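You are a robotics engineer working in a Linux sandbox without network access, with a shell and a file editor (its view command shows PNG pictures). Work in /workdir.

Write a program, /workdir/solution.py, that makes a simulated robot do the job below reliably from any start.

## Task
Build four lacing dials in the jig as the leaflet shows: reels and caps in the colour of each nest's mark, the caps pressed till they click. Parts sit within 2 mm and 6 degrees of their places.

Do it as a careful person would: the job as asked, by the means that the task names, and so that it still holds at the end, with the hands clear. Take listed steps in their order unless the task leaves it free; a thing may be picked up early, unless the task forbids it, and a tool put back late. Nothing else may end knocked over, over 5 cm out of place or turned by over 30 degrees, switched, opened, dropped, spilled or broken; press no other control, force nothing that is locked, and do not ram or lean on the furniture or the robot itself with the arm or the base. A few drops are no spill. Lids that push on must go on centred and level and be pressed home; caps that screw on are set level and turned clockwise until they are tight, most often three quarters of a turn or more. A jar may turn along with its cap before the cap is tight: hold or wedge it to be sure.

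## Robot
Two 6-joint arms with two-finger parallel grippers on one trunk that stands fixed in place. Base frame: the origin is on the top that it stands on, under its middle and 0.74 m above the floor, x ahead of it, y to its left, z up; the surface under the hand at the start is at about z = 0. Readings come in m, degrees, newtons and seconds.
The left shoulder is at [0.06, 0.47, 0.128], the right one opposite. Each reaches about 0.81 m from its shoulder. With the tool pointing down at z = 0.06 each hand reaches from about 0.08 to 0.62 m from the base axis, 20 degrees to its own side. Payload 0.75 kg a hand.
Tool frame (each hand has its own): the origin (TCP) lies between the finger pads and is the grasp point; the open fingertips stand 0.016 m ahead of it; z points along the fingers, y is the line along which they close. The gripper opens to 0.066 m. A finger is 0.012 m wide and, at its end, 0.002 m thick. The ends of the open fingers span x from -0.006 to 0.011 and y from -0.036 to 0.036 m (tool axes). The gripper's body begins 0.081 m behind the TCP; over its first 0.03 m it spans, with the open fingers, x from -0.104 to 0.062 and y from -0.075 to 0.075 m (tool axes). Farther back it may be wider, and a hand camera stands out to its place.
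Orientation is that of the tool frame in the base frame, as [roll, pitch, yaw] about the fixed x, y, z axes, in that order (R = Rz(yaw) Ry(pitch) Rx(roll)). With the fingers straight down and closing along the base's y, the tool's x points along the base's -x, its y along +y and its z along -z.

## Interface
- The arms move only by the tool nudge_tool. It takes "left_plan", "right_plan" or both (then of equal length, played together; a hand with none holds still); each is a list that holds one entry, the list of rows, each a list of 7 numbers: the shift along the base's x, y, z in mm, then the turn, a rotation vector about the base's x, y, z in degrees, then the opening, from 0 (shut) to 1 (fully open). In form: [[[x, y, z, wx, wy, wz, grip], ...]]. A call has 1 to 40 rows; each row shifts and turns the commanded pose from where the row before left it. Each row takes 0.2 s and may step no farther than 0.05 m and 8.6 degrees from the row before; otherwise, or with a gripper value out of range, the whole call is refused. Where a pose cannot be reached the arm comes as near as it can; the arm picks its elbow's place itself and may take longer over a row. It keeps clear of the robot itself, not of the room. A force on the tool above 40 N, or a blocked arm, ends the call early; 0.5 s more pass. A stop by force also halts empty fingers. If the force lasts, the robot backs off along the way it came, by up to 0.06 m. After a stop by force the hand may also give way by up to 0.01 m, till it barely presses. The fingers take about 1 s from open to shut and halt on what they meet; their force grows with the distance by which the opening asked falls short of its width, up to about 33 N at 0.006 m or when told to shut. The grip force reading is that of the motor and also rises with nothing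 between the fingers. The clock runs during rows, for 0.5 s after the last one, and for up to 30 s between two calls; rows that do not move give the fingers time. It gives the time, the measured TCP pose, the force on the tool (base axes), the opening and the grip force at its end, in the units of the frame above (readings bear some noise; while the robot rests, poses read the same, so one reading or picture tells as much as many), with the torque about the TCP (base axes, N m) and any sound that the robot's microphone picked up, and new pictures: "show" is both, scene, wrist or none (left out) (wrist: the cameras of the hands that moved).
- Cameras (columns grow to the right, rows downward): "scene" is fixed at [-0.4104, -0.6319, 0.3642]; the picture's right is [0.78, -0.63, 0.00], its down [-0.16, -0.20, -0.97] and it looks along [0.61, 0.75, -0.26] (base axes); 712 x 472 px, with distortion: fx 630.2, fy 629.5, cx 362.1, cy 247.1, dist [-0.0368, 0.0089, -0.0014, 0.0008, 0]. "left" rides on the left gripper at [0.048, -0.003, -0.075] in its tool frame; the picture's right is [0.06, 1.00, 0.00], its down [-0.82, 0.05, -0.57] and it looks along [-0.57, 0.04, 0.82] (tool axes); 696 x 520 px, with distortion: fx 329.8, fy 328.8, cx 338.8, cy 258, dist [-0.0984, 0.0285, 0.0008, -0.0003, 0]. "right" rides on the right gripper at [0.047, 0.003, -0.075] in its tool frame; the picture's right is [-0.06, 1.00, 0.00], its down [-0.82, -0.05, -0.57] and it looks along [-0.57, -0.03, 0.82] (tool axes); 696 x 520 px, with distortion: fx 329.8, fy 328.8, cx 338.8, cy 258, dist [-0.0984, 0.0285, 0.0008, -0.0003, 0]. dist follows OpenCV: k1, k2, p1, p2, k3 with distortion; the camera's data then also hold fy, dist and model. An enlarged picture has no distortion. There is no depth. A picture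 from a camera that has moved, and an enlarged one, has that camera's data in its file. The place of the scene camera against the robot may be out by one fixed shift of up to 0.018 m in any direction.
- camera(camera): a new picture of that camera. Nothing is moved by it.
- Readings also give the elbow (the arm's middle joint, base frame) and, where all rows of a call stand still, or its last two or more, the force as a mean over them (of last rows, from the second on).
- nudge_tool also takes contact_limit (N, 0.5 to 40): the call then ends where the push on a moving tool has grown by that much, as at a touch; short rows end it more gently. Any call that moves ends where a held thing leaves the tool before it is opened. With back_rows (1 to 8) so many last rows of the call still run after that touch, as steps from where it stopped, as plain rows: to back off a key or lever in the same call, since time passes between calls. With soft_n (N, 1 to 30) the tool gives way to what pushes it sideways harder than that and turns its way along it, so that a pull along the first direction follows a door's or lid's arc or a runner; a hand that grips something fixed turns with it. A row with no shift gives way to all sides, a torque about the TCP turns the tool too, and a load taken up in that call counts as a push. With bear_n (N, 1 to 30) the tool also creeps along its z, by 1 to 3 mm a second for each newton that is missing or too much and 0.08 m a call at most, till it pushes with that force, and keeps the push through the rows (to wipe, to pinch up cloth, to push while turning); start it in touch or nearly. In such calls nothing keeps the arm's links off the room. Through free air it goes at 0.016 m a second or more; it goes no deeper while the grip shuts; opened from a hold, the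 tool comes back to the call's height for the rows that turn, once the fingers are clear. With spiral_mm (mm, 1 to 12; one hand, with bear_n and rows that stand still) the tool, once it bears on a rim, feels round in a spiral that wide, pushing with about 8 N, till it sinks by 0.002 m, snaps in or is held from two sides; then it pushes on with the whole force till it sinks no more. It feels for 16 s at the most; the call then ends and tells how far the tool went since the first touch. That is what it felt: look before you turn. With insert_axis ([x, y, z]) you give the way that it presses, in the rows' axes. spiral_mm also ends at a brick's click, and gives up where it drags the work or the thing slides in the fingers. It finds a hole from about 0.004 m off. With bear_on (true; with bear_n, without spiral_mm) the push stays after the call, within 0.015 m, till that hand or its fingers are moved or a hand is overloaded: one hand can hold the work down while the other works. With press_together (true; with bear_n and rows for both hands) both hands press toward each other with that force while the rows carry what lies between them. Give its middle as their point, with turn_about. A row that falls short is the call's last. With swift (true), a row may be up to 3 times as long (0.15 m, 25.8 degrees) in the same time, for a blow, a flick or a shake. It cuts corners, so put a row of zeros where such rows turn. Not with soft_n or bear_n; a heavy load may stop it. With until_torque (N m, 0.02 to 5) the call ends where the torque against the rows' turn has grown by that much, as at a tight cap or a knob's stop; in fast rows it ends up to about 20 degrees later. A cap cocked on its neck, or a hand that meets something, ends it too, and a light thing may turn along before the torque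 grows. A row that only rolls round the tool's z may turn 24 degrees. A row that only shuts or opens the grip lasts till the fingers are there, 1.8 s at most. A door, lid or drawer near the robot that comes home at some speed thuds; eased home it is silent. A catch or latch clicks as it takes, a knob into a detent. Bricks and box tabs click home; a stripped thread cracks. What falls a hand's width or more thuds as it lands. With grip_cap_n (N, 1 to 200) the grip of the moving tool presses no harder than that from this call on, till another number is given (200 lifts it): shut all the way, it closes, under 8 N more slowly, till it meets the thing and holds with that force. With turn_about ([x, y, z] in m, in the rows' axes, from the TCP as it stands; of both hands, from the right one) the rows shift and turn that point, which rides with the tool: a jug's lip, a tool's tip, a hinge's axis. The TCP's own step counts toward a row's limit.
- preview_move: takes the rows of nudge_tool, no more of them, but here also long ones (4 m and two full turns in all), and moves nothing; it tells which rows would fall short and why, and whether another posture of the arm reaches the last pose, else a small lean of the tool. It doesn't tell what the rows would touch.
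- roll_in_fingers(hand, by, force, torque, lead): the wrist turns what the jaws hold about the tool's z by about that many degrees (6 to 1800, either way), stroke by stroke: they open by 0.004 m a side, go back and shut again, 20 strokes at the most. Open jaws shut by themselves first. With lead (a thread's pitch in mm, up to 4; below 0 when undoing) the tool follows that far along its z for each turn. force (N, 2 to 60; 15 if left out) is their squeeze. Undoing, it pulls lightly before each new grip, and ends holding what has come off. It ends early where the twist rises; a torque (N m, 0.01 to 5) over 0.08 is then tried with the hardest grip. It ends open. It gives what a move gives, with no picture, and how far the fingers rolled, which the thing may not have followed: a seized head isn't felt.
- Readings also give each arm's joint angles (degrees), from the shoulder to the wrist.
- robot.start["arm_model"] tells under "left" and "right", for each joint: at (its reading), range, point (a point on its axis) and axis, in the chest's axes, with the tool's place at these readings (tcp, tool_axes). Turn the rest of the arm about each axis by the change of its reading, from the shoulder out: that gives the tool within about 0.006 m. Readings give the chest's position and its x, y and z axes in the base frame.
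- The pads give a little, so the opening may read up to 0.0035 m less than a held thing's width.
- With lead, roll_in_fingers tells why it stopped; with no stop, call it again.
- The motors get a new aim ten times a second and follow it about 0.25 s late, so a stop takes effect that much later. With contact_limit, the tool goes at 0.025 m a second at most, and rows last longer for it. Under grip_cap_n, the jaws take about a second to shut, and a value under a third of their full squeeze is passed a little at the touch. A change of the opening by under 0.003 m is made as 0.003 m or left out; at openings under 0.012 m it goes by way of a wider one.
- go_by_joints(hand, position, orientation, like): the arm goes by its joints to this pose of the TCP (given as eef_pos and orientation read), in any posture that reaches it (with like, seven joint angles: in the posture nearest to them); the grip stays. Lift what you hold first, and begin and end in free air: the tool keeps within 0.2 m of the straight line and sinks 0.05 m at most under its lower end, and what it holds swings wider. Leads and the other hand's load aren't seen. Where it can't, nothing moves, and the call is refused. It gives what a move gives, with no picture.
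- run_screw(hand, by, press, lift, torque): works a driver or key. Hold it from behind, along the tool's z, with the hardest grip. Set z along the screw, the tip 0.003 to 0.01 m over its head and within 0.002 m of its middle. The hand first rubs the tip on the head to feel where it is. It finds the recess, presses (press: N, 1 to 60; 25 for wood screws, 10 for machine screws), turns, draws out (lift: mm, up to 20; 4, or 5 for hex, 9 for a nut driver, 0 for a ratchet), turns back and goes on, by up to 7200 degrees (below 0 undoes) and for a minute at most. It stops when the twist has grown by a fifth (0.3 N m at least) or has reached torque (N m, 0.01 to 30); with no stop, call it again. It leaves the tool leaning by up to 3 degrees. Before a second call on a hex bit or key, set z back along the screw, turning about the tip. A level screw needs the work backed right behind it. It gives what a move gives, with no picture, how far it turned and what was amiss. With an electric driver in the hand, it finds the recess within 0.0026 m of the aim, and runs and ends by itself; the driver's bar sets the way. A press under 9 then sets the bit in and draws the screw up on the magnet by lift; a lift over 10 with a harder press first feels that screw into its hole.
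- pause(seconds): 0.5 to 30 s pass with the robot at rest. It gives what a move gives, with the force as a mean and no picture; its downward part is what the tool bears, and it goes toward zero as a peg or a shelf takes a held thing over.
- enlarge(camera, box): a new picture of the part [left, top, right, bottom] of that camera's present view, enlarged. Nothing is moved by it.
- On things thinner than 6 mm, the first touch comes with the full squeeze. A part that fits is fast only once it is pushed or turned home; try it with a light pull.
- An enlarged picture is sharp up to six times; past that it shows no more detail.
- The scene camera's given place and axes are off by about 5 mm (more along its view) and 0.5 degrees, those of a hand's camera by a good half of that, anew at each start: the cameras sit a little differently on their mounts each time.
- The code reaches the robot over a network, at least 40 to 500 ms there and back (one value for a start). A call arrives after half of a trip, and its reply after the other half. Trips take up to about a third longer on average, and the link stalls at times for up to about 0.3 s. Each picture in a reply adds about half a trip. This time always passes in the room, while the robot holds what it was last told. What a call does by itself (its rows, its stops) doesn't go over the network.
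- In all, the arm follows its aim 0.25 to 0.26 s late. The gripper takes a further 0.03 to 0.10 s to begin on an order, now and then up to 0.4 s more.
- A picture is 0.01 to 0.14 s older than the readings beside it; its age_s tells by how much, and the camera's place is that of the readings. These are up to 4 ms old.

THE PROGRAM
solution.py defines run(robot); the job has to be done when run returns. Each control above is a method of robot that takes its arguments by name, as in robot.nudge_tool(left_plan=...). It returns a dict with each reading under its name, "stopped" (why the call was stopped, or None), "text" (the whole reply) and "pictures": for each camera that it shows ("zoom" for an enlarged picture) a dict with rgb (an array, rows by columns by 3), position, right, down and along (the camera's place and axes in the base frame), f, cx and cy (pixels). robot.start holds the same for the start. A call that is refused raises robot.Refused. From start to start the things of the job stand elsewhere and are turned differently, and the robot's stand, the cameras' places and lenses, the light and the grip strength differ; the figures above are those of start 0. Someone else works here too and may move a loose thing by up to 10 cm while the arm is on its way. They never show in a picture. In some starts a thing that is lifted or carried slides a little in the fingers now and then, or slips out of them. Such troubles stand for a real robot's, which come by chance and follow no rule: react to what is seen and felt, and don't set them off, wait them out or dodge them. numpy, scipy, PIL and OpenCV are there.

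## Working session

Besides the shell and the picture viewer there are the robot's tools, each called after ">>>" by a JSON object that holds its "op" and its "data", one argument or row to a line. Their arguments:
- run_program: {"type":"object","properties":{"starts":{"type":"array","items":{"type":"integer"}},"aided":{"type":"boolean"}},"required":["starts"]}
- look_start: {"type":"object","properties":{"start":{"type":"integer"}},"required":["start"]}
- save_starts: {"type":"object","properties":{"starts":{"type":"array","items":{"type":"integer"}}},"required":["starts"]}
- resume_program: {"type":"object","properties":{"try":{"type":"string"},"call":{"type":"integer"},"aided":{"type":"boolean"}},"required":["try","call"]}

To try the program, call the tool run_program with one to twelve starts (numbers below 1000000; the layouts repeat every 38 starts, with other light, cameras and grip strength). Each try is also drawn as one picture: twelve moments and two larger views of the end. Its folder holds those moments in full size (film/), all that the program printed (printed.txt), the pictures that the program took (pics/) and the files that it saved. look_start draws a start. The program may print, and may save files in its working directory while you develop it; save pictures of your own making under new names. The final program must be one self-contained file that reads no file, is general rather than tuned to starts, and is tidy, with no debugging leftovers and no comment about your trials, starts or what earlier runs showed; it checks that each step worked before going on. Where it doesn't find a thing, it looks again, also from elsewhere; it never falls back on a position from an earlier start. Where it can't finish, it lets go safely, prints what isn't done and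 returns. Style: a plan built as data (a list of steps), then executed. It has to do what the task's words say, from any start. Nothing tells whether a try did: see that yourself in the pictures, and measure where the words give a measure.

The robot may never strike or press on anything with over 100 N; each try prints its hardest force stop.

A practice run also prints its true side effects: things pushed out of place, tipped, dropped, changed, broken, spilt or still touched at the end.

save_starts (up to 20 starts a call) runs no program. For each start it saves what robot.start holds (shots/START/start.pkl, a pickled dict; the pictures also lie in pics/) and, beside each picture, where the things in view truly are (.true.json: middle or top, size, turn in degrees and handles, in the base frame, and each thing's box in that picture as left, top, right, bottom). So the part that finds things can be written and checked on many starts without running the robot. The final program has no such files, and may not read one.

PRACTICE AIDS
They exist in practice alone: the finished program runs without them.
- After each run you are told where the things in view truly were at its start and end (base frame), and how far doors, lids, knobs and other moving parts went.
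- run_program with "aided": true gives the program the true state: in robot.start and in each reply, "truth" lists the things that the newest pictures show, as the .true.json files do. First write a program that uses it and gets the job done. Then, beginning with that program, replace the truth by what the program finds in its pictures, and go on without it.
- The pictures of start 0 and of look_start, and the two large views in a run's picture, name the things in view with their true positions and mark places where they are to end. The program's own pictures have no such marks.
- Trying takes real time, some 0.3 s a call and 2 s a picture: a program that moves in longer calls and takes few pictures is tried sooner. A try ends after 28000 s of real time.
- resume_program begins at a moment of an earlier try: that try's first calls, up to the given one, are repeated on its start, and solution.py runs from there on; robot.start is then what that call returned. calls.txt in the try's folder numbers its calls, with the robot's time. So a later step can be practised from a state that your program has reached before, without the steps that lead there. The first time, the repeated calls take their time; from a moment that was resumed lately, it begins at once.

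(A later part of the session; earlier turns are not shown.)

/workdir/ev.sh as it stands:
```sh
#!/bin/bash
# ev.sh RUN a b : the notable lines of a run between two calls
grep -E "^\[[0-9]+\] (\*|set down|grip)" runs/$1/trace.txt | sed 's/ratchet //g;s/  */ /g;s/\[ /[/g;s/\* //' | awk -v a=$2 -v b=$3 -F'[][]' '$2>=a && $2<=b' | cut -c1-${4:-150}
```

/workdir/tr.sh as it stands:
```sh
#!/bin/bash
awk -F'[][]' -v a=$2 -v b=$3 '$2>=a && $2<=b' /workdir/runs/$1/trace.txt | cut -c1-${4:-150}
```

>>> {"op": "run_program", "data": {
  "starts": [7,9,4,6,8,13],
  "aided": true
}}

```text
start 7: the program ran to its end; ended at 785 s after 485 calls; force stops 0; side effects: none; picture: runs/034_start7/film.png
truly, at the start (base frame, m): dial housing middle [0.118, 0.242, 0.01], turned -179.0 degrees; blue lace reel middle [0.408, 0.074, 0.008], turned -172.0 degrees; ratchet ring middle [0.189, 0.187, 0.004], turned -43.0 degrees; dial housing middle [0.262, 0.484, 0.01], turned -86.0 degrees; blue lace reel middle [0.331, 0.367, 0.008], turned 96.0 degrees; ratchet ring middle [0.229, -0.351, 0.004], turned 173.0 degrees; dial housing middle [0.523, 0.357, 0.01], turned -94.0 degrees; red lace reel middle [0.322, 0.274, 0.008], turned -149.0 degrees; ratchet ring middle [0.14, -0.114, 0.004], turned 174.0 degrees; dial housing middle [0.468, 0.541, 0.01], turned -154.0 degrees; red lace reel middle [0.409, 0.363, 0.008], turned 123.0 degrees; ratchet ring middle [0.336, -0.076, 0.004], turned -142.0 degrees; blue dial cap middle [0.171, -0.355, 0.006], turned 0.0 degrees; blue dial cap middle [0.45, 0.007, 0.006], turned 109.0 degrees; red dial cap middle [0.185, -0.018, 0.006], turned -69.0 degrees; red dial cap middle [0.476, -0.316, 0.006], turned 84.0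 degrees
truly, at the end (base frame, m): dial housing middle [0.118, 0.242, 0.01], turned -179.0 degrees; blue lace reel middle [0.408, 0.074, 0.008], turned -172.0 degrees; ratchet ring middle [0.327, 0.199, 0.028], turned 80.0 degrees; dial housing middle [0.262, 0.484, 0.01], turned -86.0 degrees; blue lace reel middle [0.327, 0.199, 0.024], turned 113.0 degrees; ratchet ring middle [0.229, -0.351, 0.004], turned 173.0 degrees; dial housing middle [0.523, 0.357, 0.01], turned -94.0 degrees; red lace reel middle [0.322, 0.274, 0.008], turned -149.0 degrees; ratchet ring middle [0.14, -0.114, 0.004], turned 174.0 degrees; dial housing middle [0.327, 0.198, 0.023], turned -89.0 degrees; red lace reel middle [0.409, 0.363, 0.008], turned 123.0 degrees; ratchet ring middle [0.336, -0.076, 0.004], turned -142.0 degrees; blue dial cap middle [0.171, -0.355, 0.006], turned 0.0 degrees; blue dial cap middle [0.198, 0.158, 0.017], turned 145.0 degrees; red dial cap middle [0.185, -0.018, 0.006], turned -69.0 degrees; red dial cap middle [0.476, -0.316, 0.006], turned 84.0 degrees
[134] the left hand was stopped
[153] DROP ratchet ring
[153] let fall
[227] DROP cap
[227] let fall
[277] the cap lies otherwise than it seemed
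[307] the cap does not show clearly
[321] the cap does not show clearly
[331] the cap does not show clearly
[341] the cap does not show clearly
[351] the cap does not show clearly
[361] the cap does not show clearly
[371] the cap does not show clearly
[381] the cap does not show clearly
[391] the cap does not show clearly
[401] the cap does not show clearly
[411] the cap does not show clearly
[421] the cap does not show clearly
[431] the cap does not show clearly
[441] the cap does not show clearly
[451] the cap does not show clearly
[461] the cap does not show clearly
[471] the cap does not show clearly
[481] the cap does not show clearly
Stopped: the cap does not show clearly. Not done: fit a cap in nest 1 from the left; check the dial in nest 1; fit a housing in nest 2 from the left; fit a housing in nest 3 from the left; fit a housing in nest 4 from the left; fit a reel in nest 2 from the left; fit a reel in nest 3 from the left; fit a reel in nest 4 from the left; fit a ratchet ring in nest 2 from the left; fit a ratchet ring in nest 3 from the left; fit a ratchet ring in nest 4 from the left; fit a cap in nest 2 from the left; check the dial in nest 2; fit a cap in nest 3 from the left; check the dial in nest 3; fit a cap in nest 4 from the left; check the dial in nest 4; check the dial in nest 1; take the hands away
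[485] calls 486 pics 154 cpu 150 t [785.4]

start 9: the program ran to its end; ended at 1086 s after 716 calls; force stops 0; side effects: none; picture: runs/034_start9/film.png
truly, at the start (base frame, m): dial housing middle [0.232, 0.01, 0.01], turned 6.0 degrees; blue lace reel middle [0.252, 0.215, 0.008], turned 90.0 degrees; ratchet ring middle [0.452, -0.063, 0.004], turned -107.0 degrees; dial housing middle [0.397, 0.2, 0.01], turned 79.0 degrees; blue lace reel middle [0.322, 0.108, 0.008], turned -140.0 degrees; ratchet ring middle [0.382, -0.155, 0.004], turned -7.0 degrees; dial housing middle [0.326, 0.333, 0.01], turned -147.0 degrees; red lace reel middle [0.24, 0.095, 0.008], turned 63.0 degrees; ratchet ring middle [0.385, -0.449, 0.004], turned -70.0 degrees; dial housing middle [0.208, 0.156, 0.01], turned -141.0 degrees; red lace reel middle [0.403, 0.064, 0.008], turned 100.0 degrees; ratchet ring middle [0.247, -0.383, 0.004], turned -140.0 degrees; blue dial cap middle [0.433, -0.308, 0.006], turned -145.0 degrees; blue dial cap middle [0.557, -0.391, 0.006], turned -13.0 degrees; red dial cap middle [0.197, -0.065, 0.006], turned 69.0 degrees; red dial cap middle [0.259, -0.182, 0.006], turned 84.0 degrees
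truly, at the end (base frame, m): dial housing middle [0.328, -0.082, 0.023], turned 89.0 degrees; dial housing middle [0.327, -0.016, 0.023], turned 89.0 degrees; dial housing middle [0.327, 0.049, 0.023], turned -89.0 degrees; dial housing middle [0.328, -0.148, 0.023], turned 88.0 degrees; blue dial cap middle [0.327, 0.049, 0.031], turned 1.0 degrees; blue dial cap middle [0.327, -0.016, 0.031], turned 46.0 degrees; red dial cap middle [0.328, -0.082, 0.031], turned 40.0 degrees; red dial cap middle [0.328, -0.148, 0.031], turned 70.0 degrees
[138] DROP ratchet ring
[138] let fall
[206] DROP cap
[206] let fall
[288] DROP housing
[288] let fall
[364] DROP reel
[364] let fall
[481] DROP ratchet ring
[481] let fall
[500] DROP ratchet ring
[500] let fall
Four dials are built and their caps have snapped home.
[716] calls 717 pics 181 cpu 132 t [1085.6]

start 4: the program ran to its end; ended at 1254 s after 733 calls; force stops 0; side effects: none; picture: runs/034_start4/film.png
truly, at the start (base frame, m): dial housing middle [0.26, 0.176, 0.01], turned 74.0 degrees; blue lace reel middle [0.343, 0.206, 0.008], turned 110.0 degrees; ratchet ring middle [0.26, -0.05, 0.004], turned -164.0 degrees; dial housing middle [0.393, 0.174, 0.01], turned -176.0 degrees; ratchet ring middle [0.317, -0.306, 0.004], turned -61.0 degrees; dial housing middle [0.336, 0.439, 0.01], turned 52.0 degrees; red lace reel middle [0.454, 0.364, 0.008], turned -34.0 degrees; ratchet ring middle [0.453, -0.343, 0.004], turned 26.0 degrees; dial housing middle [0.459, 0.439, 0.01], turned -162.0 degrees; red lace reel middle [0.277, 0.342, 0.008], turned 46.0 degrees; ratchet ring middle [0.208, -0.325, 0.004], turned -14.0 degrees; blue dial cap middle [0.182, -0.066, 0.006],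 turned -62.0 degrees; blue dial cap middle [0.282, -0.115, 0.006], turned -53.0 degrees; red dial cap middle [0.17, -0.169, 0.006], turned -120.0 degrees; red dial cap middle [0.345, -0.383, 0.006], turned -152.0 degrees; leaflet middle [0.598, -0.05, 0.133], turned -77.0 degrees
truly, at the end (base frame, m): dial housing middle [0.327, 0.016, 0.023], turned 90.0 degrees; blue lace reel middle [0.343, 0.206, 0.008], turned 110.0 degrees; dial housing middle [0.327, -0.049, 0.023], turned 93.0 degrees; ratchet ring middle [0.317, -0.306, 0.004], turned -61.0 degrees; dial housing middle [0.328, 0.083, 0.023], turned 90.0 degrees; red lace reel middle [0.454, 0.364, 0.008], turned -34.0 degrees; ratchet ring middle [0.453, -0.343, 0.004], turned 26.0 degrees; dial housing middle [0.327, 0.149, 0.023], turned -92.0 degrees; red lace reel middle [0.277, 0.342, 0.008], turned 46.0 degrees; ratchet ring middle [0.208, -0.325, 0.004], turned -14.0 degrees; blue dial cap middle [0.327, 0.149, 0.031], turned -106.0 degrees; blue dial cap middle [0.282, -0.115, 0.006], turned -53.0 degrees; red dial cap middle [0.17, -0.169, 0.006], turned -120.0 degrees; red dial cap middle [0.345, -0.383, 0.006], turned -152.0 degrees
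[85] DROP housing
[85] let fall
[139] the reel is not where it was
[178] DROP ratchet ring
[178] let fall
[217] DROP ratchet ring
[217] let fall
[227] the ratchet ring does not show clearly
[237] the ratchet ring does not show clearly
[247] the ratchet ring does not show clearly
[257] the ratchet ring does not show clearly
[267] the ratchet ring does not show clearly
[277] the ratchet ring does not show clearly
[287] the ratchet ring does not show clearly
[297] the ratchet ring does not show clearly
[307] the ratchet ring does not show clearly
[317] the ratchet ring does not show clearly
[327] the ratchet ring does not show clearly
[337] the ratchet ring does not show clearly
[347] the ratchet ring does not show clearly
[357] the ratchet ring does not show clearly
[367] the ratchet ring does not show clearly
[377] the ratchet ring does not show clearly
[419] DROP ratchet ring
[419] let fall
[577] the reel is not where it was
[585] the reel is not where it was
[593] the reel is not where it was
[601] the reel is not where it was
[609] the reel is not where it was
[617] the reel is not where it was
[625] the reel is not where it was
[633] the reel is not where it was
[641] the reel is not where it was
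[649] the reel is not where it was
[657] the reel is not where it was
[665] the reel is not where it was
[673] the reel is not where it was
[681] the reel is not where it was
[689] the reel is not where it was
[697] the reel is not where it was
[705] the reel is not where it was
[713] the reel is not where it was
[721] the reel is not where it was
[729] the reel is not where it was
Stopped: the reel is not where it was. Not done: fit a reel in nest 2 from the left; fit a reel in nest 3 from the left; fit a reel in nest 4 from the left; fit a ratchet ring in nest 2 from the left; fit a ratchet ring in nest 3 from the left; fit a ratchet ring in nest 4 from the left; fit a cap in nest 2 from the left; check the dial in nest 2; fit a cap in nest 3 from the left; check the dial in nest 3; fit a cap in nest 4 from the left; check the dial in nest 4; check the dial in nest 1; take the hands away
[733] calls 734 pics 210 cpu 225 t [1254.2]

start 6: the program ran to its end; ended at 986 s after 643 calls; force stops 0; side effects: none; picture: runs/034_start6/film.png
truly, at the start (base frame, m): dial housing middle [0.417, -0.105, 0.01], turned 4.0 degrees; blue lace reel middle [0.389, 0.035, 0.008], turned -82.0 degrees; ratchet ring middle [0.153, 0.078, 0.004], turned -12.0 degrees; dial housing middle [0.381, 0.521, 0.01], turned -5.0 degrees; blue lace reel middle [0.295, 0.244, 0.008], turned -32.0 degrees; ratchet ring middle [0.13, -0.14, 0.004], turned -63.0 degrees; dial housing middle [0.339, -0.184, 0.01], turned 94.0 degrees; red lace reel middle [0.118, 0.235, 0.008], turned 53.0 degrees; ratchet ring middle [0.448, -0.33, 0.004], turned 167.0 degrees; dial housing middle [0.181, 0.217, 0.01], turned -79.0 degrees; red lace reel middle [0.284, 0.486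, 0.008], turned -144.0 degrees; ratchet ring middle [0.399, -0.206, 0.004], turned -148.0 degrees; blue dial cap middle [0.498, -0.472, 0.006], turned 102.0 degrees; blue dial cap middle [0.36, -0.344, 0.006], turned -147.0 degrees; red dial cap middle [0.186, -0.038, 0.006], turned 125.0 degrees; red dial cap middle [0.383, -0.452, 0.006], turned -48.0 degrees
truly, at the end (base frame, m): dial housing middle [0.327, -0.032, 0.023], turned -91.0 degrees; blue lace reel middle [0.327, 0.033, 0.024], turned -86.0 degrees; dial housing middle [0.327, 0.098, 0.023], turned -90.0 degrees; ratchet ring middle [0.13, -0.14, 0.004], turned -63.0 degrees; dial housing middle [0.167, 0.391, 0.01], turned 9.0 degrees; red lace reel middle [0.331, -0.095, 0.021], turned -35.0 degrees; ratchet ring middle [0.448, -0.33, 0.004], turned 167.0 degrees; dial housing middle [0.328, 0.033, 0.023], turned -88.0 degrees; red lace reel middle [0.327, -0.033, 0.024], turned -146.0 degrees; ratchet ring middle [0.399, -0.206, 0.004], turned -148.0 degrees; blue dial cap middle [0.498, -0.472, 0.006], turned 102.0 degrees; blue dial cap middle [0.327, 0.098, 0.031], turned 34.0 degrees; red dial cap middle [0.186, -0.038, 0.006], turned 125.0 degrees; red dial cap middle [0.383, -0.452, 0.006], turned -48.0 degrees
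[75] the housing is not where it was
[170] DROP cap
[170] let fall
[212] the housing is not where it was
[273] DROP housing
[273] let fall
[431] the reel would not go in
[471] the reel does not sit in its place
[599] the reel does not sit in its place
[607] no hand gets at a red reel
[609] no hand gets at a red reel
[611] no hand gets at a red reel
[613] no hand gets at a red reel
[615] no hand gets at a red reel
[617] no hand gets at a red reel
[619] no hand gets at a red reel
[621] no hand gets at a red reel
[623] no hand gets at a red reel
[625] no hand gets at a red reel
[627] no hand gets at a red reel
[629] no hand gets at a red reel
[631] no hand gets at a red reel
[633] no hand gets at a red reel
[635] no hand gets at a red reel
[637] no hand gets at a red reel
[639] no hand gets at a red reel
Stopped: no hand gets at a red reel. Not done: fit a reel in nest 4 from the left; fit a ratchet ring in nest 2 from the left; fit a ratchet ring in nest 3 from the left; fit a ratchet ring in nest 4 from the left; fit a cap in nest 2 from the left; check the dial in nest 2; fit a cap in nest 3 from the left; check the dial in nest 3; fit a cap in nest 4 from the left; check the dial in nest 4; check the dial in nest 1; take the hands away
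[643] calls 644 pics 158 cpu 148 t [985.7]

start 8: the program ran to its end; ended at 1734 s after 1267 calls; force stops 1, the hardest at 42 N; side effects: dial cap0 is still touched; picture: runs/034_start8/film.png
truly, at the start (base frame, m): dial housing middle [0.191, -0.009, 0.01], turned 68.0 degrees; blue lace reel middle [0.392, 0.066, 0.008], turned -170.0 degrees; ratchet ring middle [0.424, -0.044, 0.004], turned -44.0 degrees; dial housing middle [0.388, 0.209, 0.01], turned 57.0 degrees; blue lace reel middle [0.343, 0.097, 0.008], turned -162.0 degrees; ratchet ring middle [0.439, -0.357, 0.004], turned 51.0 degrees; red lace reel middle [0.251, 0.173, 0.008], turned 174.0 degrees; ratchet ring middle [0.15, -0.308, 0.004], turned 173.0 degrees; dial housing middle [0.088, 0.172, 0.01], turned 178.0 degrees; red lace reel middle [0.401, 0.266, 0.008], turned 102.0 degrees; ratchet ring middle [0.213, -0.162, 0.004], turned -148.0 degrees; blue dial cap middle [0.466, -0.465, 0.006], turned 128.0 degrees; blue dial cap middle [0.288, -0.373, 0.006], turned -77.0 degrees; red dial cap middle [0.243, -0.226, 0.006], turned 44.0 degrees; red dial cap middle [0.222, -0.469, 0.006], turned 126.0 degrees; leaflet middle [0.605, -0.004, 0.133], turned -96.0 degrees
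truly, at the end (base frame, m): dial housing middle [0.49, 0.015, 0.01], turned 166.0 degrees; ratchet ring middle [0.328, -0.066, 0.025], turned -94.0 degrees; dial housing middle [0.328, -0.132, 0.023], turned 90.0 degrees; ratchet ring middle [0.328, -0.198, 0.028], turned -72.0 degrees; dial housing middle [0.327, 0.0, 0.023], turned 89.0 degrees; red lace reel middle [0.328, -0.198, 0.024], turned 158.0 degrees; ratchet ring middle [0.329, -0.132, 0.028], turned -2.0 degrees; dial housing middle [0.328, -0.198, 0.023], turned -91.0 degrees; red lace reel middle [0.328, -0.133, 0.024], turned 68.0 degrees; blue dial cap middle [0.328, -0.068, 0.054], turned 60.0 degrees; blue dial cap middle [0.327, 0.0, 0.031], turned -93.0 degrees; red dial cap middle [0.243, -0.226, 0.006], turned 44.0 degrees; red dial cap middle [0.222, -0.469, 0.006], turned 126.0 degrees; leaflet middle [0.605, -0.004, 0.133], turned -96.0 degrees
[188] DROP housing
[188] let fall
[207] the housing lies otherwise than it seemed
[418] DROP ratchet ring
[418] let fall
[460] DROP ratchet ring
[460] let fall
[502] DROP ratchet ring
[502] let fall
[577] DROP ratchet ring
[577] let fall
[793] the cap would not go in
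[806] the cap lies otherwise than it seemed
[911] the cap would not go in
[933] DROP cap
[933] let fall
[1081] the cap sits askew in the fingers
[1192] the cap would not go in
[1267] a place is out of the arm's reach
[1267] a place is out of the arm's reach
[1267] a place is out of the arm's reach
[1267] a place is out of the arm's reach
[1267] a place is out of the arm's reach
[1267] a place is out of the arm's reach
[1267] a place is out of the arm's reach
[1267] a place is out of the arm's reach
[1267] a place is out of the arm's reach
[1267] the left hand found no way
Stopped: a place is out of the arm's reach. Not done: fit a cap in nest 2 from the left; check the dial in nest 2; fit a cap in nest 3 from the left; check the dial in nest 3; fit a cap in nest 4 from the left; check the dial in nest 4; check the dial in nest 1; take the hands away
[1267] calls 1268 pics 289 cpu 240 t [1733.5]

start 13: the program ran to its end; ended at 1239 s after 871 calls; force stops 0; side effects: none; picture: runs/034_start13/film.png
truly, at the start (base frame, m): dial housing middle [0.295, 0.318, 0.01], turned -125.0 degrees; blue lace reel middle [0.38, 0.399, 0.008], turned 156.0 degrees; ratchet ring middle [0.461, -0.31, 0.004], turned 133.0 degrees; dial housing middle [0.392, 0.121, 0.01], turned -57.0 degrees; blue lace reel middle [0.093, 0.079, 0.008], turned -126.0 degrees; ratchet ring middle [0.219, -0.248, 0.004], turned -152.0 degrees; dial housing middle [0.211, -0.112, 0.01], turned 55.0 degrees; red lace reel middle [0.13, 0.336, 0.008], turned 61.0 degrees; ratchet ring middle [0.224, 0.0, 0.004], turned 151.0 degrees; dial housing middle [0.459, 0.507, 0.01], turned -84.0 degrees; red lace reel middle [0.429, 0.316, 0.008], turned 101.0 degrees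; ratchet ring middle [0.254, -0.5, 0.004], turned 77.0 degrees; blue dial cap middle [0.429, -0.189, 0.006], turned -43.0 degrees; blue dial cap middle [0.313, -0.263, 0.006], turned 96.0 degrees; red dial cap middle [0.434, -0.103, 0.006], turned 122.0 degrees; red dial cap middle [0.338, -0.382, 0.006], turned -12.0 degrees
truly, at the end (base frame, m): dial housing middle [0.327, 0.032, 0.023], turned -89.0 degrees; dial housing middle [0.327, -0.032, 0.023], turned -90.0 degrees; dial housing middle [0.328, -0.098, 0.023], turned 89.0 degrees; dial housing middle [0.327, 0.1, 0.023], turned -91.0 degrees; blue dial cap middle [0.327, 0.1, 0.031], turned 2.0 degrees; blue dial cap middle [0.327, 0.032, 0.031], turned 80.0 degrees; red dial cap middle [0.327, -0.032, 0.031], turned 122.0 degrees; red dial cap middle [0.328, -0.098, 0.031], turned -27.0 degrees
[106] DROP reel
[106] let fall
[213] DROP housing
[213] let fall
[327] DROP reel
[327] let fall
[391] DROP reel
[391] let fall
[432] the right hand found no way
[468] the reel is not where it was
[537] DROP ratchet ring
[537] let fall
[558] the left hand was stopped
[601] DROP ratchet ring
[601] let fall
[773] the dial does not sit in its place
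[800] the dial does not sit in its place
Four dials are built and their caps have snapped home.
[871] calls 872 pics 217 cpu 153 t [1238.9]
```

```bash
cd /workdir && ./ev.sh 034_start7 125 140 220; ./ev.sh 034_start7 227 335; echo; ./ev.sh 034_start4 217 250; ./ev.sh 034_start4 370 400; ./ev.sh 034_start4 560 600
```

```text
[132] grip 27.3 28.1 [0.75 -0.88 1.16]
[134] ! nudge_tool stopped in row 6 (left hand): the held thing left the tool; the commanded pose is now the measured one ['stopped in row 6 (left hand): the held thing left the tool; the commanded pose is now the measur
[134] the left hand was stopped
[140] identify ring 0.97 0.91 [174.83 175.83 2.63] 1 -0.9 [([181, 177, 4], -46.0, 0, [0.0, 0.008])]
[227] DROP cap
[227] let fall
[233] identify cap 0.59 0.77 [483.48 85.92 0.86] 176 -5.9 [([482, 84, 6], -76.0, 180, [0.0, 0.011])]
[233] == 0 blue cap left [478 87 6] [0 54] right [189 182 12] [-75 -44] 78.4
[237] identify cap 0.92 0.62 [476.54 86.03 5.01] 177 -1.4 [([482, 84, 6], -76.0, 180, [0.0, 0.011])]
[242] grip 32.9 27.8 [-0.36 -0.47 -0.06]
[247] set down [-0.04 0.03 0.49] 85.7088890861491
[253] identify cap 0.96 0.78 [181.38 214.14 6.31] 174 -0.8 [([188, 217, 6], -150.0, 180, [0.0, 0.011])]
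[253] == 0 blue cap left [181 214 7] [45 -43] right [180 116 14] [-90 59] 68.8
[257] identify cap 0.97 0.68 [181.70 215.58 5.17] 178 -0.8 [([188, 217, 6], -150.0, 180, [0.0, 0.011])]
[262] grip 34.3 28.0 [-1.27 0.40 0.05]
[267] set down [-0.40 -0.49 -1.28] 79.05636985338883
[273] identify cap 0.97 0.74 [172.49 77.20 6.65] 176 -0.1 [([178, 78, 6], 43.0, 180, [0.0, 0.011])]
[273] == 0 blue cap left [172 77 7] [-23 -33] right [189 166 14] [-105 59] 74.8
[277] identify cap 0.97 0.61 [172.31 76.03 5.14] 169 -3.4 [([178, 78, 6], 43.0, 180, [0.0, 0.011])]
[277] the cap lies otherwise than it seemed
[279] == 0 blue cap left [172 75 8] [91 -43] right [189 166 14] [-105 59] 77.7
[283] identify cap 0.97 0.75 [172.60 77.06 5.05] 175 -1.7 [([178, 78, 6], 43.0, 180, [0.0, 0.011])]
[290] grip 32.9 27.7 [-0.00 -1.42 1.02]
[297] set down [-0.95 -2.41 2.76] 72.22987772710114
[303] identify cap 0.67 0.57 [191.56 155.86 18.77] 81 1.0 [([198, 158, 17], 145.0, 84, [-0.005, 0.04])]
[303] == 0 blue cap left [192 158 11] [-94 -23] right [440 279 7] [-14 50] 29.0
[307] identify cap 0.47 0.0 [191.69 156.42 17.02] 104 -0.7 [([198, 158, 17], 145.0, 84, [-0.005, 0.04])]
[307] the cap does not show clearly
[313] identify cap 0.67 0.46 [190.78 155.51 21.47] 82 3.7 [([198, 158, 17], 145.0, 84, [-0.005, 0.04])]
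[317] identify cap 0.77 0.84 [191.66 156.01 16.54] 84 -1.3 [([198, 158, 17], 145.0, 84, [-0.005, 0.04])]
[317] == 0 blue cap left [191 158 11] [-93 -23] right [440 279 7] [-15 50] 29.9
[321] identify cap 0.47 0.24 [190.41 155.05 9.62] 98 -8.1 [([198, 158, 17], 145.0, 84, [-0.005, 0.04])]
[321] the cap does not show clearly
[327] identify cap 0.67 0.59 [191.42 155.68 19.46] 81 1.6 [([198, 158, 17], 145.0, 84, [-0.005, 0.04])]
[327] == 0 blue cap left [192 158 12] [-94 -23] right [440 279 7] [-14 50] 29.0
[331] identify cap 0.47 0.19 [191.11 155.10 16.62] 97 -1.1 [([198, 158, 17], 145.0, 84, [-0.005, 0.04])]
[331] the cap does not show clearly

[217] DROP ring
[217] let fall
[223] identify ring 0.94 0.87 [381.20 155.18 9.26] 37 -0.8 [([387, 153, 10], -66.0, 37, [-0.005, 0.025])]
[223] == 0 pale ring left [380 154 8] [-128 42] right [180 109 8] [-90 42] 143.9
[227] identify ring no 0.28 [380.91 155.20 9.79] [([387, 153, 10], -66.0, 37, [-0.005, 0.025])]
[227] the ring does not show clearly
[233] identify ring 0.94 0.87 [381.01 154.85 9.20] 37 -0.9 [([387, 153, 10], -66.0, 37, [-0.005, 0.025])]
[233] == 0 pale ring left [380 153 8] [-128 42] right [180 109 8] [-90 42] 144.2
[237] identify ring no 0.23 [380.83 154.84 9.80] [([387, 153, 10], -66.0, 37, [-0.005, 0.025])]
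[237] the ring does not show clearly
[243] identify ring 0.95 0.87 [381.03 154.86 9.49] 37 -0.6 [([387, 153, 10], -66.0, 37, [-0.005, 0.025])]
[243] == 0 pale ring left [380 153 8] [-128 42] right [180 109 8] [-90 42] 143.9
[247] identify ring no [] [380.91 154.85 9.89] [([387, 153, 10], -66.0, 37, [-0.005, 0.025])]
[247] the ring does not show clearly
[373] identify ring 0.94 0.86 [380.95 154.63 9.23] 37 -0.8 [([387, 153, 10], -66.0, 37, [-0.005, 0.025])]
[373] == 0 pale ring left [379 153 8] [-128 42] right [179 109 8] [-90 42] 144.3
[377] identify ring no 0.2 [380.79 154.62 9.80] [([387, 153, 10], -66.0, 37, [-0.005, 0.025])]
[377] the ring does not show clearly
[383] identify ring 0.94 0.87 [381.75 154.16 9.32] 37 -0.7 [([387, 153, 10], -66.0, 37, [-0.005, 0.025])]
[383] == 0 pale ring left [380 153 7] [-128 33] right [179 109 8] [-90 33] 140.2
[387] identify ring 0.78 0.98 [380.66 154.77 9.61] 38 -0.5 [([387, 153, 10], -66.0, 37, [-0.005, 0.025])]
[395] grip 28.1 26.8 [-1.34 1.22 -1.53]
[400] set down [-0.56 -0.04 -0.92] 37.53044301775045
[571] seated hous l 1 [0.24 0.21 0.27] [0.81 -1.19 7.54] 0.61 69 [([327, -49, 23], 93.0, 0, [0.013, 0.033])]
[577] the reel is not where it was
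[585] the reel is not where it was
[593] the reel is not where it was
```

```bash
cd /workdir && ./ev.sh 034_start6 240 480 ; echo; ./ev.sh 034_start8 180 330; ./ev.sh 034_start13 765 810;  ./ev.sh 034_start13 550 560 220
```

```text
[246] grip 27.400000000000002 23.3 [-0.11 0.05 -0.60]
[257] seated hous r 1 [0.62 0.74 0.02] [1.22 0.20 -0.72] 0.75 93 [([328, -32, 23], -92.0, 0, [0.013, 0.033])]
[269] grip 27.900000000000002 23.2 [2.76 1.95 1.72]
[273] DROP housing
[273] let fall
[279] identify housing 0.77 0.91 [303.05 -259.27 10.45] 1 0.6 [([313, -256, 10], 85.0, 0, [0.0, 0.02])]
[288] grip 27.7 22.8 [-1.56 0.69 -0.20]
[299] seated hous r 1 [0.79 0.81 -1.06] [1.48 -0.97 -1.41] 0.77 96 [([327, -98, 23], 90.0, 0, [0.013, 0.033])]
[310] grip 11.9 22.7 [-0.53 0.11 0.23]
[344] seated reel l 3 [0.38 0.39 -1.00] [-0.68 -0.11 -0.00] 0.97 116 [([327, 33, 24], -86.0, 0, [0.016, 0.032])]
[353] grip 11.9 23.3 [0.22 -0.99 -0.38]
[369] seated reel l 1 [-0.25 -0.01 -0.94] [0.39 0.42 0.00] 0.95 109 [([327, -33, 24], -146.0, 0, [0.016, 0.032])]
[369] == 3 red reel left [114 235 10] [-105 23] direct [319 -101 26] [-60 23] 15.0
[378] grip 11.299999999999999 22.7 [0.18 0.14 -0.38]
[431] the reel would not go in
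[440] set down [1.96 -3.11 1.19] 0.9189860411249375
[451] grip 11.299999999999999 22.6 [-0.26 0.35 -0.99]
[468] seated reel l 7 [1.82 -0.61 2.64] [-0.79 -1.45 0.00] 0.24 22 [([328, -99, 54], 129.0, 0, [0.046, 0.063])]
[471] seated reel l 0 [0.01 -2.73 0.56] [0.77 0.39 0.00] 0.13 12 [([328, -99, 69], 129.0, 1, [0.061, 0.077])]
[471] the reel does not sit in its place

[184] grip 27.5 32.8 [-0.34 -0.56 -1.61]
[188] DROP housing
[188] let fall
[194] identify housing 0.84 0.0 [506.26 13.57 -18.62] 159 -27.9 [([490, 15, 10], 166.0, 0, [0.0, 0.02])]
[195] identify housing 0.83 0.47 [473.93 6.04 6.71] 149 -2.2 [([490, 15, 10], 166.0, 0, [0.0, 0.02])]
[199] identify housing 0.64 0.0 [499.47 19.51 -9.16] 4 -20.2 [([490, 15, 10], 166.0, 0, [0.0, 0.02])]
[200] identify housing 0.66 0.0 [520.51 32.49 -33.39] 10 -45.6 
[201] identify housing 0.68 0.59 [322.71 -71.48 26.75] 13 13.0 
[201] == 1 dark housing right [322 -71 25] [39 0] right [190 -70 8] [30 -12] 4.1
[205] identify housing 0.45 0.52 [324.47 -68.90 27.77] 1 17.8 
[207] seated hous r 0 [-0.66 -0.49 0.49] [0.45 0.70 -0.31] 0.48 60 
[207] the housing lies otherwise than it seemed
[209] == 2 dark housing left [388 208 6] [-19 0] relay [200 10 5] [-29 0] 6.6
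[223] grip 27.2 33.0 [-1.38 1.97 -1.33]
[229] set down [0.92 -1.78 4.84] 0.6943823583444892
[242] grip 27.2 32.7 [0.94 0.56 -1.54]
[253] seated hous r 1 [0.78 0.72 -0.26] [2.04 -0.09 -1.27] 0.77 95 [([328, -133, 23], 90.0, 0, [0.013, 0.033])]
[253] == 3 dark housing left [88 173 6] [9 -12] relay [190 -60 6] [60 -12] 17.9
[264] grip 27.2 32.9 [0.20 0.63 -0.92]
[270] set down [1.15 -1.29 0.50] 0.5238484650310266
[283] grip 27.2 32.6 [1.39 0.75 -0.78]
[294] seated hous r 1 [0.13 0.78 -0.10] [0.61 1.01 0.74] 0.77 95 [([327, -198, 23], -90.0, 0, [0.013, 0.033])]
[305] grip 11.9 32.7 [0.65 0.10 0.02]
[320] seated reel l 1 [-0.15 -0.45 -2.47] [0.07 -0.45 -0.00] 0.83 85 [([327, -68, 21], 165.0, 0, [0.013, 0.029])]
[320] == 2 red reel left [401 264 10] [-15 0] relay [200 10 9] [-29 0] 4.8
[329] grip 11.2 33.0 [-0.49 0.13 -0.90]
[765] ! nudge_tool None ['heard: snap']
[773] seated cap r 1 [0.49 1.61 1.38] [5.58 -2.25 0.00] 0.97 98 [([328, 34, 33], 81.0, 6, [0.025, 0.04])]
[773] the dial does not sit in its place
[781] seated cap l 0 [0.53 1.56 1.53] [5.40 -1.96 -0.00] 0.96 96 [([328, 34, 33], 81.0, 6, [0.025, 0.04])]
[788] grip 34.6 23.5 [0.50 -0.22 2.86]
[791] held cap [3.99 0.27 18.92] [-0.04 0.13 2.88] [0.77 0.17 0.00] 0.96 80
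[800] the dial does not sit in its place
[806] seated cap l 0 [0.17 -0.07 -0.10] [0.13 -0.34 0.00] 0.99 100 [([327, 32, 31], 80.0, 0, [0.025, 0.036])]
[556] grip 27.799999999999997 23.5 [0.08 -0.21 0.31]
[558] ! nudge_tool stopped in row 39 (left hand): the held thing left the tool; the commanded pose is now the measured one ['stopped in row 39 (left hand): the held thing left the tool; the commanded pose is now the meas
[558] the left hand was stopped
```

```bash
cd /workdir && ./tr.sh 034_start6 310 345 130 | grep -v settle | head -30; echo;  ./tr.sh 034_start6 378 400 130; ./tr.sh 034_start6 451 471 130 | grep -v "settle"; ./ev.sh 034_start6 471 607 | head -30
```

```text
[310] grip 11.9 22.7 [-0.53  0.11  0.23]
[313] jig [-0.37  0.27  0.13] 0.12727483419090832 177 0.98
[314] held reel [ 3.79 -0.04 27.31] [-0.88 -0.05 -0.89] [-0.08  0.58 -0.00] 0.96 50
[318]   try reel [ 0.07  0.28  1.41] [ 0.56 -0.50 -0.41]
[319]   try reel [ 0.07  0.28  1.41] [ 0.13  0.07 -3.91]
[321]   in reel [ 0.33 -0.98  7.87] [-1.6, 3.4, 0.0]
[323] jig [-0.37  0.07 -0.08] 0.10626691812605595 187 0.97
[324] held reel [ 3.78 -0.03 27.35] [ 0.00  0.01 -0.04] [ 0.06  0.04  0.00] 0.98 51
[328]   try reel [-0.17 -0.29  3.45] [ 0.97  0.20 -1.71]
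[329]   try reel [-0.17 -0.29  3.45] [ 0.86  0.22 -1.91]
[331] jig [-0.23  0.37 -0.02] 0.0423207910322743 182 0.98
[332] held reel [ 3.79 -0.05 27.33] [-0.00 -0.02  0.01] [-0.06 -0.05  0.00] 0.98 51
[337]   try reel [-0.46  0.22  1.92] [ 0.89 -0.14 -1.08]
[338]   try reel [-0.46  0.22  1.92] [ 0.47 -0.71 -2.09]
[339]   in reel [-0.37 -0.45  5.21] [-0.3, -1.1, 1.9]
[343] jig [ 0.18 -0.07 -0.03] 0.10555190949350621 201 0.97
[344] * seated reel l 3 [ 0.38  0.39 -1.00] [-0.68 -0.11 -0.00] 0.97 116 [([327, 33, 24], -86.0, 0, [0.016, 0.032])]
[344] == 2 red reel left [ 284  487   10] [ 0  0] direct [320 -35  25] [ 0  0] -8.3

[378] grip 11.299999999999999 22.7 [ 0.18  0.14 -0.38]
[381] jig [-0.68  0.28 -0.13] 0.39701410509692947 76 0.97
[382] held reel [10.38 -0.03 25.68] [ 0.10  0.61 -0.11] [-0.21  0.26 -0.00] 0.91 53
[383]   settle [ 1.40 -1.24  1.41] [-0.36 -0.59  0.02]
[384]   settle [-0.29 -2.08  2.35] [-0.14  0.11  0.12]
[385]   settle [-0.74  0.10 -3.24] [ 0.17  0.16  0.04]
[386]   settle [ 0.10  0.68 -1.91] [ 0.38 -0.05  0.06]
[387]   settle [-0.89  0.52 -4.32] [ 0.03 -0.00  0.05]
[388]   try reel [-0.89  0.52 -1.92] [-0.74 -1.87  1.63]
[389]   try reel [-0.89  0.52 -1.92] [-0.65 -2.22  0.43]
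[391] jig [-0.48  0.52 -0.48] 0.3153183702309148 76 0.97
[392] held reel [ 10.28   0.25  25.81] [ 0.24 -0.21 -0.08] [-0.19 -0.85  0.00] 0.88 52
[393]   settle [-0.84 -1.32  2.92] [-0.16 -0.25 -0.08]
[394]   settle [-0.33 -0.65  1.14] [-0.29  0.30 -0.22]
[395]   settle [-0.01 -0.16  0.73] [-0.03 -0.09  0.37]
[396]   try reel [-0.01 -0.16  3.13] [-1.16 -0.54 -1.42]
[397]   try reel [-0.01 -0.16  3.13] [-0.28  0.12 -1.99]
[399] jig [-0.14  0.08  0.27] 0.3283252456305591 76 0.97
[400] held reel [ 10.37   0.08  25.66] [-0.13  0.18  0.10] [ 0.25  0.59 -0.00] 0.93 54
[451] grip 11.299999999999999 22.6 [-0.26  0.35 -0.99]
[454] jig [ 0.30 -0.47  0.10] 0.11154773898660864 73 0.92
[455] held reel [  9.68   0.10  25.48] [-0.17  0.22 -0.26] [-0.25 -0.45 -0.00] 0.98 54
[461]   try reel [-0.91  0.31 -0.02] [ 0.41  0.09 -0.54]
[462]   try reel [-0.91  0.31 -0.02] [-0.76 -0.11 -2.05]
[463]   in reel [-1.30 -1.08  5.91] [0.6, -1.2, 2.8]
[467] jig [ 0.14  0.06 -0.08] 0.17349513009089038 63 0.78
[468] * seated reel l 7 [ 1.82 -0.61  2.64] [-0.79 -1.45  0.00] 0.24 22 [([328, -99, 54], 129.0, 0, [0.046, 0.063])]
[470] jig [-0.10  0.11  0.36] 0.21525297503870827 65 0.78
[471] * seated reel l 0 [ 0.01 -2.73  0.56] [ 0.77  0.39  0.00] 0.13 12 [([328, -99, 69], 129.0, 1, [0.061, 0.077])]
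[471] * the reel does not sit in its place
[471] seated reel l 0 [0.01 -2.73 0.56] [0.77 0.39 0.00] 0.13 12 [([328, -99, 69], 129.0, 1, [0.061, 0.077])]
[471] the reel does not sit in its place
[488] ! nudge_tool None ['heard: thud, thud']
[493] identify reel 0.58 0.0 [170.24 -43.39 -20.52] 50 -34.0 
[494] identify reel 0.59 0.19 [190.90 -13.34 18.58] 162 9.3 
[529] identify reel 0.69 0.6 [107.86 162.16 18.38] 92 7.2 [([107, 160, 11], -120.0, 90, [0.0, 0.022])]
[529] == 3 red reel left [111 159 15] [-198 12] right [250 240 9] [-90 59] 46.0
[533] identify reel 0.78 0.68 [102.61 158.24 12.69] 91 1.5 [([107, 160, 11], -120.0, 90, [0.0, 0.022])]
[538] grip 22.1 23.0 [-0.54 -0.10 -0.49]
[543] set down [0.90 0.20 -1.16] 45.68978526022874
[549] identify reel 0.95 1.0 [255.58 247.64 8.66] 0 1.1 [([259, 249, 8], -1.0, 0, [0.0, 0.016])]
[549] == 3 red reel left [255 247 10] [-24 0] relay [230 0 9] [-29 0] 7.7
[558] grip 11.299999999999999 23.1 [0.49 -0.85 -0.27]
[564] set down [0.07 -2.30 1.72] 0.49576327605429327
[580] grip 11.9 22.9 [-0.95 0.16 -0.20]
[596] seated reel r 1 [0.69 3.60 -0.58] [1.38 1.40 0.00] 0.24 29 [([331, -95, 21], -35.0, 0, [0.013, 0.029])]
[599] seated reel r 0 [2.20 3.97 0.44] [1.02 -2.59 -0.00] 0.46 55 [([331, -95, 21], -35.0, 0, [0.013, 0.029])]
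[599] the reel does not sit in its place
[605] identify reel 0.92 1.0 [322.29 -97.32 21.42] 0 13.8 [([331, -95, 21], -35.0, 0, [0.013, 0.029])]
[607] seated reel r 0 [3.53 3.98 -2.25] [2.11 -1.47 -0.00] 0.53 64 [([331, -95, 21], -35.0, 0, [0.013, 0.029])]
[607] no hand gets at a red reel
```

```bash
cd /workdir/dev && cat sag.py sag4.py sag5.py rel.py
```

```text
from lib import *
data=[]
for d in sorted(glob.glob(D+'/../runs/02[01]*')):
    name=os.path.basename(d); L,N=load(name); fake=Fake(L[0][2])
    for h in('left','right'):
        a=Arm(fake,h); rows=[]
        first=min([i for i,(n,k,r) in enumerate(L) if n=='nudge_tool' and h+'_plan' in k and (r['stopped'] or 'out of reach' in r['text'])]+[1e9])
        for i,t,n in N:
            if t=='move' and n['arm']==h and i<first:
                q=n['after']; tool,J=a.chain(q); p=np.vstack([n['before'],n['path']])
                el=np.array(L[i][2][h+'_elbow'])*1000
                rows.append(dict(q=q,J=J,tool=tool,el=el,p=p,aim=n['aim'],long=len(n['path'])>6,bias=n['bias'],a=a,i=i))
        data.append((name,h,rows))
pickle.dump([(n,h,[dict(r,tool=(r['tool'].R,r['tool'].t),a=r['a'].pivots[0]) for r in rows]) for n,h,rows in data],open('sag.pkl','wb'))
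from lib import *
data=pickle.load(open('sag.pkl','rb'))
def sgn(p,w=0.2):
    s=np.zeros(6)
    for d in np.diff(p,axis=0): s=np.clip(s+d/(w*DEG),-1,1)
    return s
W=np.r_[1,1,1,[200]*3]
def design(r):
    tool=Pose(*r['tool']); J=r['J']; g=[]
    for back in(0,200):
        pt=tool((0,0,-back)); g.append(J.T@np.r_[UP,np.cross(pt-tool.t,UP)]/300)
    ge=np.zeros(6); ge[1]=J[3:,1]@np.cross(r['el']-np.array([*r['a'][:2],128]),UP)/300
    off=np.zeros((6,6)); off[:3,:3]=np.eye(3); off[3:,3:]=tool.R*DEG
    fr=J*sgn(r['p'])*DEG
    gr=np.c_[J[:,1]*g[1][1],J[:,1]*ge[1],J[:,2]*g[1][2],J[:,4]*(g[0][4]-g[1][4]),J[:,3]*(g[0][3]-g[1][3])]*DEG
    return off,fr,gr,J@(r['aim']-r['q'])
for name,h,rows in data:
    rows=[r for r in rows if r['long']]
    if len(rows)<20: continue
    Ds=[design(r) for r in rows]
    A=np.vstack([np.c_[o,f,g]*W[:,None] for o,f,g,y in Ds]); Y=np.concatenate([y*W for o,f,g,y in Ds])
    c=np.linalg.lstsq(np.vstack([A,np.eye(A.shape[1])*.3]),np.r_[Y,np.zeros(A.shape[1])])[0]; R=(Y-A@c).reshape(-1,6)
    print(name[9:],h[0],np.round(c[:6],1),c[6:12],c[12:15],'sd',R.std(0)[:3])
from lib import *
data=pickle.load(open('sag.pkl','rb'))
def sgn(p,w=0.1):
    return np.clip((p[-1]-p[-2])/(w*DEG),-1,1)
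W=np.r_[1,1,1,[200]*3]
def design(r,back):
    tool=Pose(*r['tool']); J=r['J']
    pt=tool((0,0,-back)); g=J.T@np.r_[UP,np.cross(pt-tool.t,UP)]/300
    off=np.zeros((6,6)); off[:3,:3]=np.eye(3); off[3:,3:]=tool.R*DEG
    return off,J*sgn(r['p'])*DEG,(J*g*DEG)[:,1:5],J@(r['aim']-r['q'])
for long in (True,False):
 for back in(100,150,200):
  blocks=[]
  for name,h,rows in data:
    rows=[r for r in rows if r['long']==long]
    if len(rows)<20 or name=='021_start2': continue
    Ds=[design(r,back) for r in rows]
    O=np.vstack([o*W[:,None] for o,f,g,y in Ds]); A=np.vstack([np.c_[f,g,y]*W[:,None] for o,f,g,y in Ds])
    blocks.append(A-O@np.linalg.lstsq(O,A)[0])
  A=np.vstack(blocks); c=np.linalg.lstsq(A[:,:-1],A[:,-1])[0]; R=(A[:,-1]-A[:,:-1]@c).reshape(-1,6)
  print(long,back,c[:6],c[6:],'sd',R.std(0),'max',np.abs(R).max(0)[:3])
# how the tool moves between the last push and the release
from lib import *
rows=[]
for d in sorted(glob.glob(f'{D}/../runs/{sys.argv[1]}*')):
    if not os.path.exists(d+'/log.pkl'): continue
    L,N=load(os.path.basename(d))
    for i,t,n in N:
        if t!='seated': continue
        h='left' if 'left_plan' in L[i-2][1] else 'right'
        P=lambda j: np.array(L[j][2][h+'_eef_pos'])*1000 if h+'_eef_pos' in L[j][2] else P(j-1)
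        rows.append((n['kind'],*(P(i-4)-P(i-5)),*(P(i-3)-P(i-4)),*(P(i-5)-P(i-6))))
for k in KINDS:
    a=np.array([r[1:] for r in rows if r[0]==k.name],float)
    f=lambda x:np.percentile(x,(0,10,50,90,100))
    print(k.name[:4],len(a),'relax z',f(a[:,2]),'xy',f(np.hypot(a[:,0],a[:,1]))[2:],'| open z',f(a[:,5])[::2],'xy',f(np.hypot(a[:,3],a[:,4]))[2:])
```

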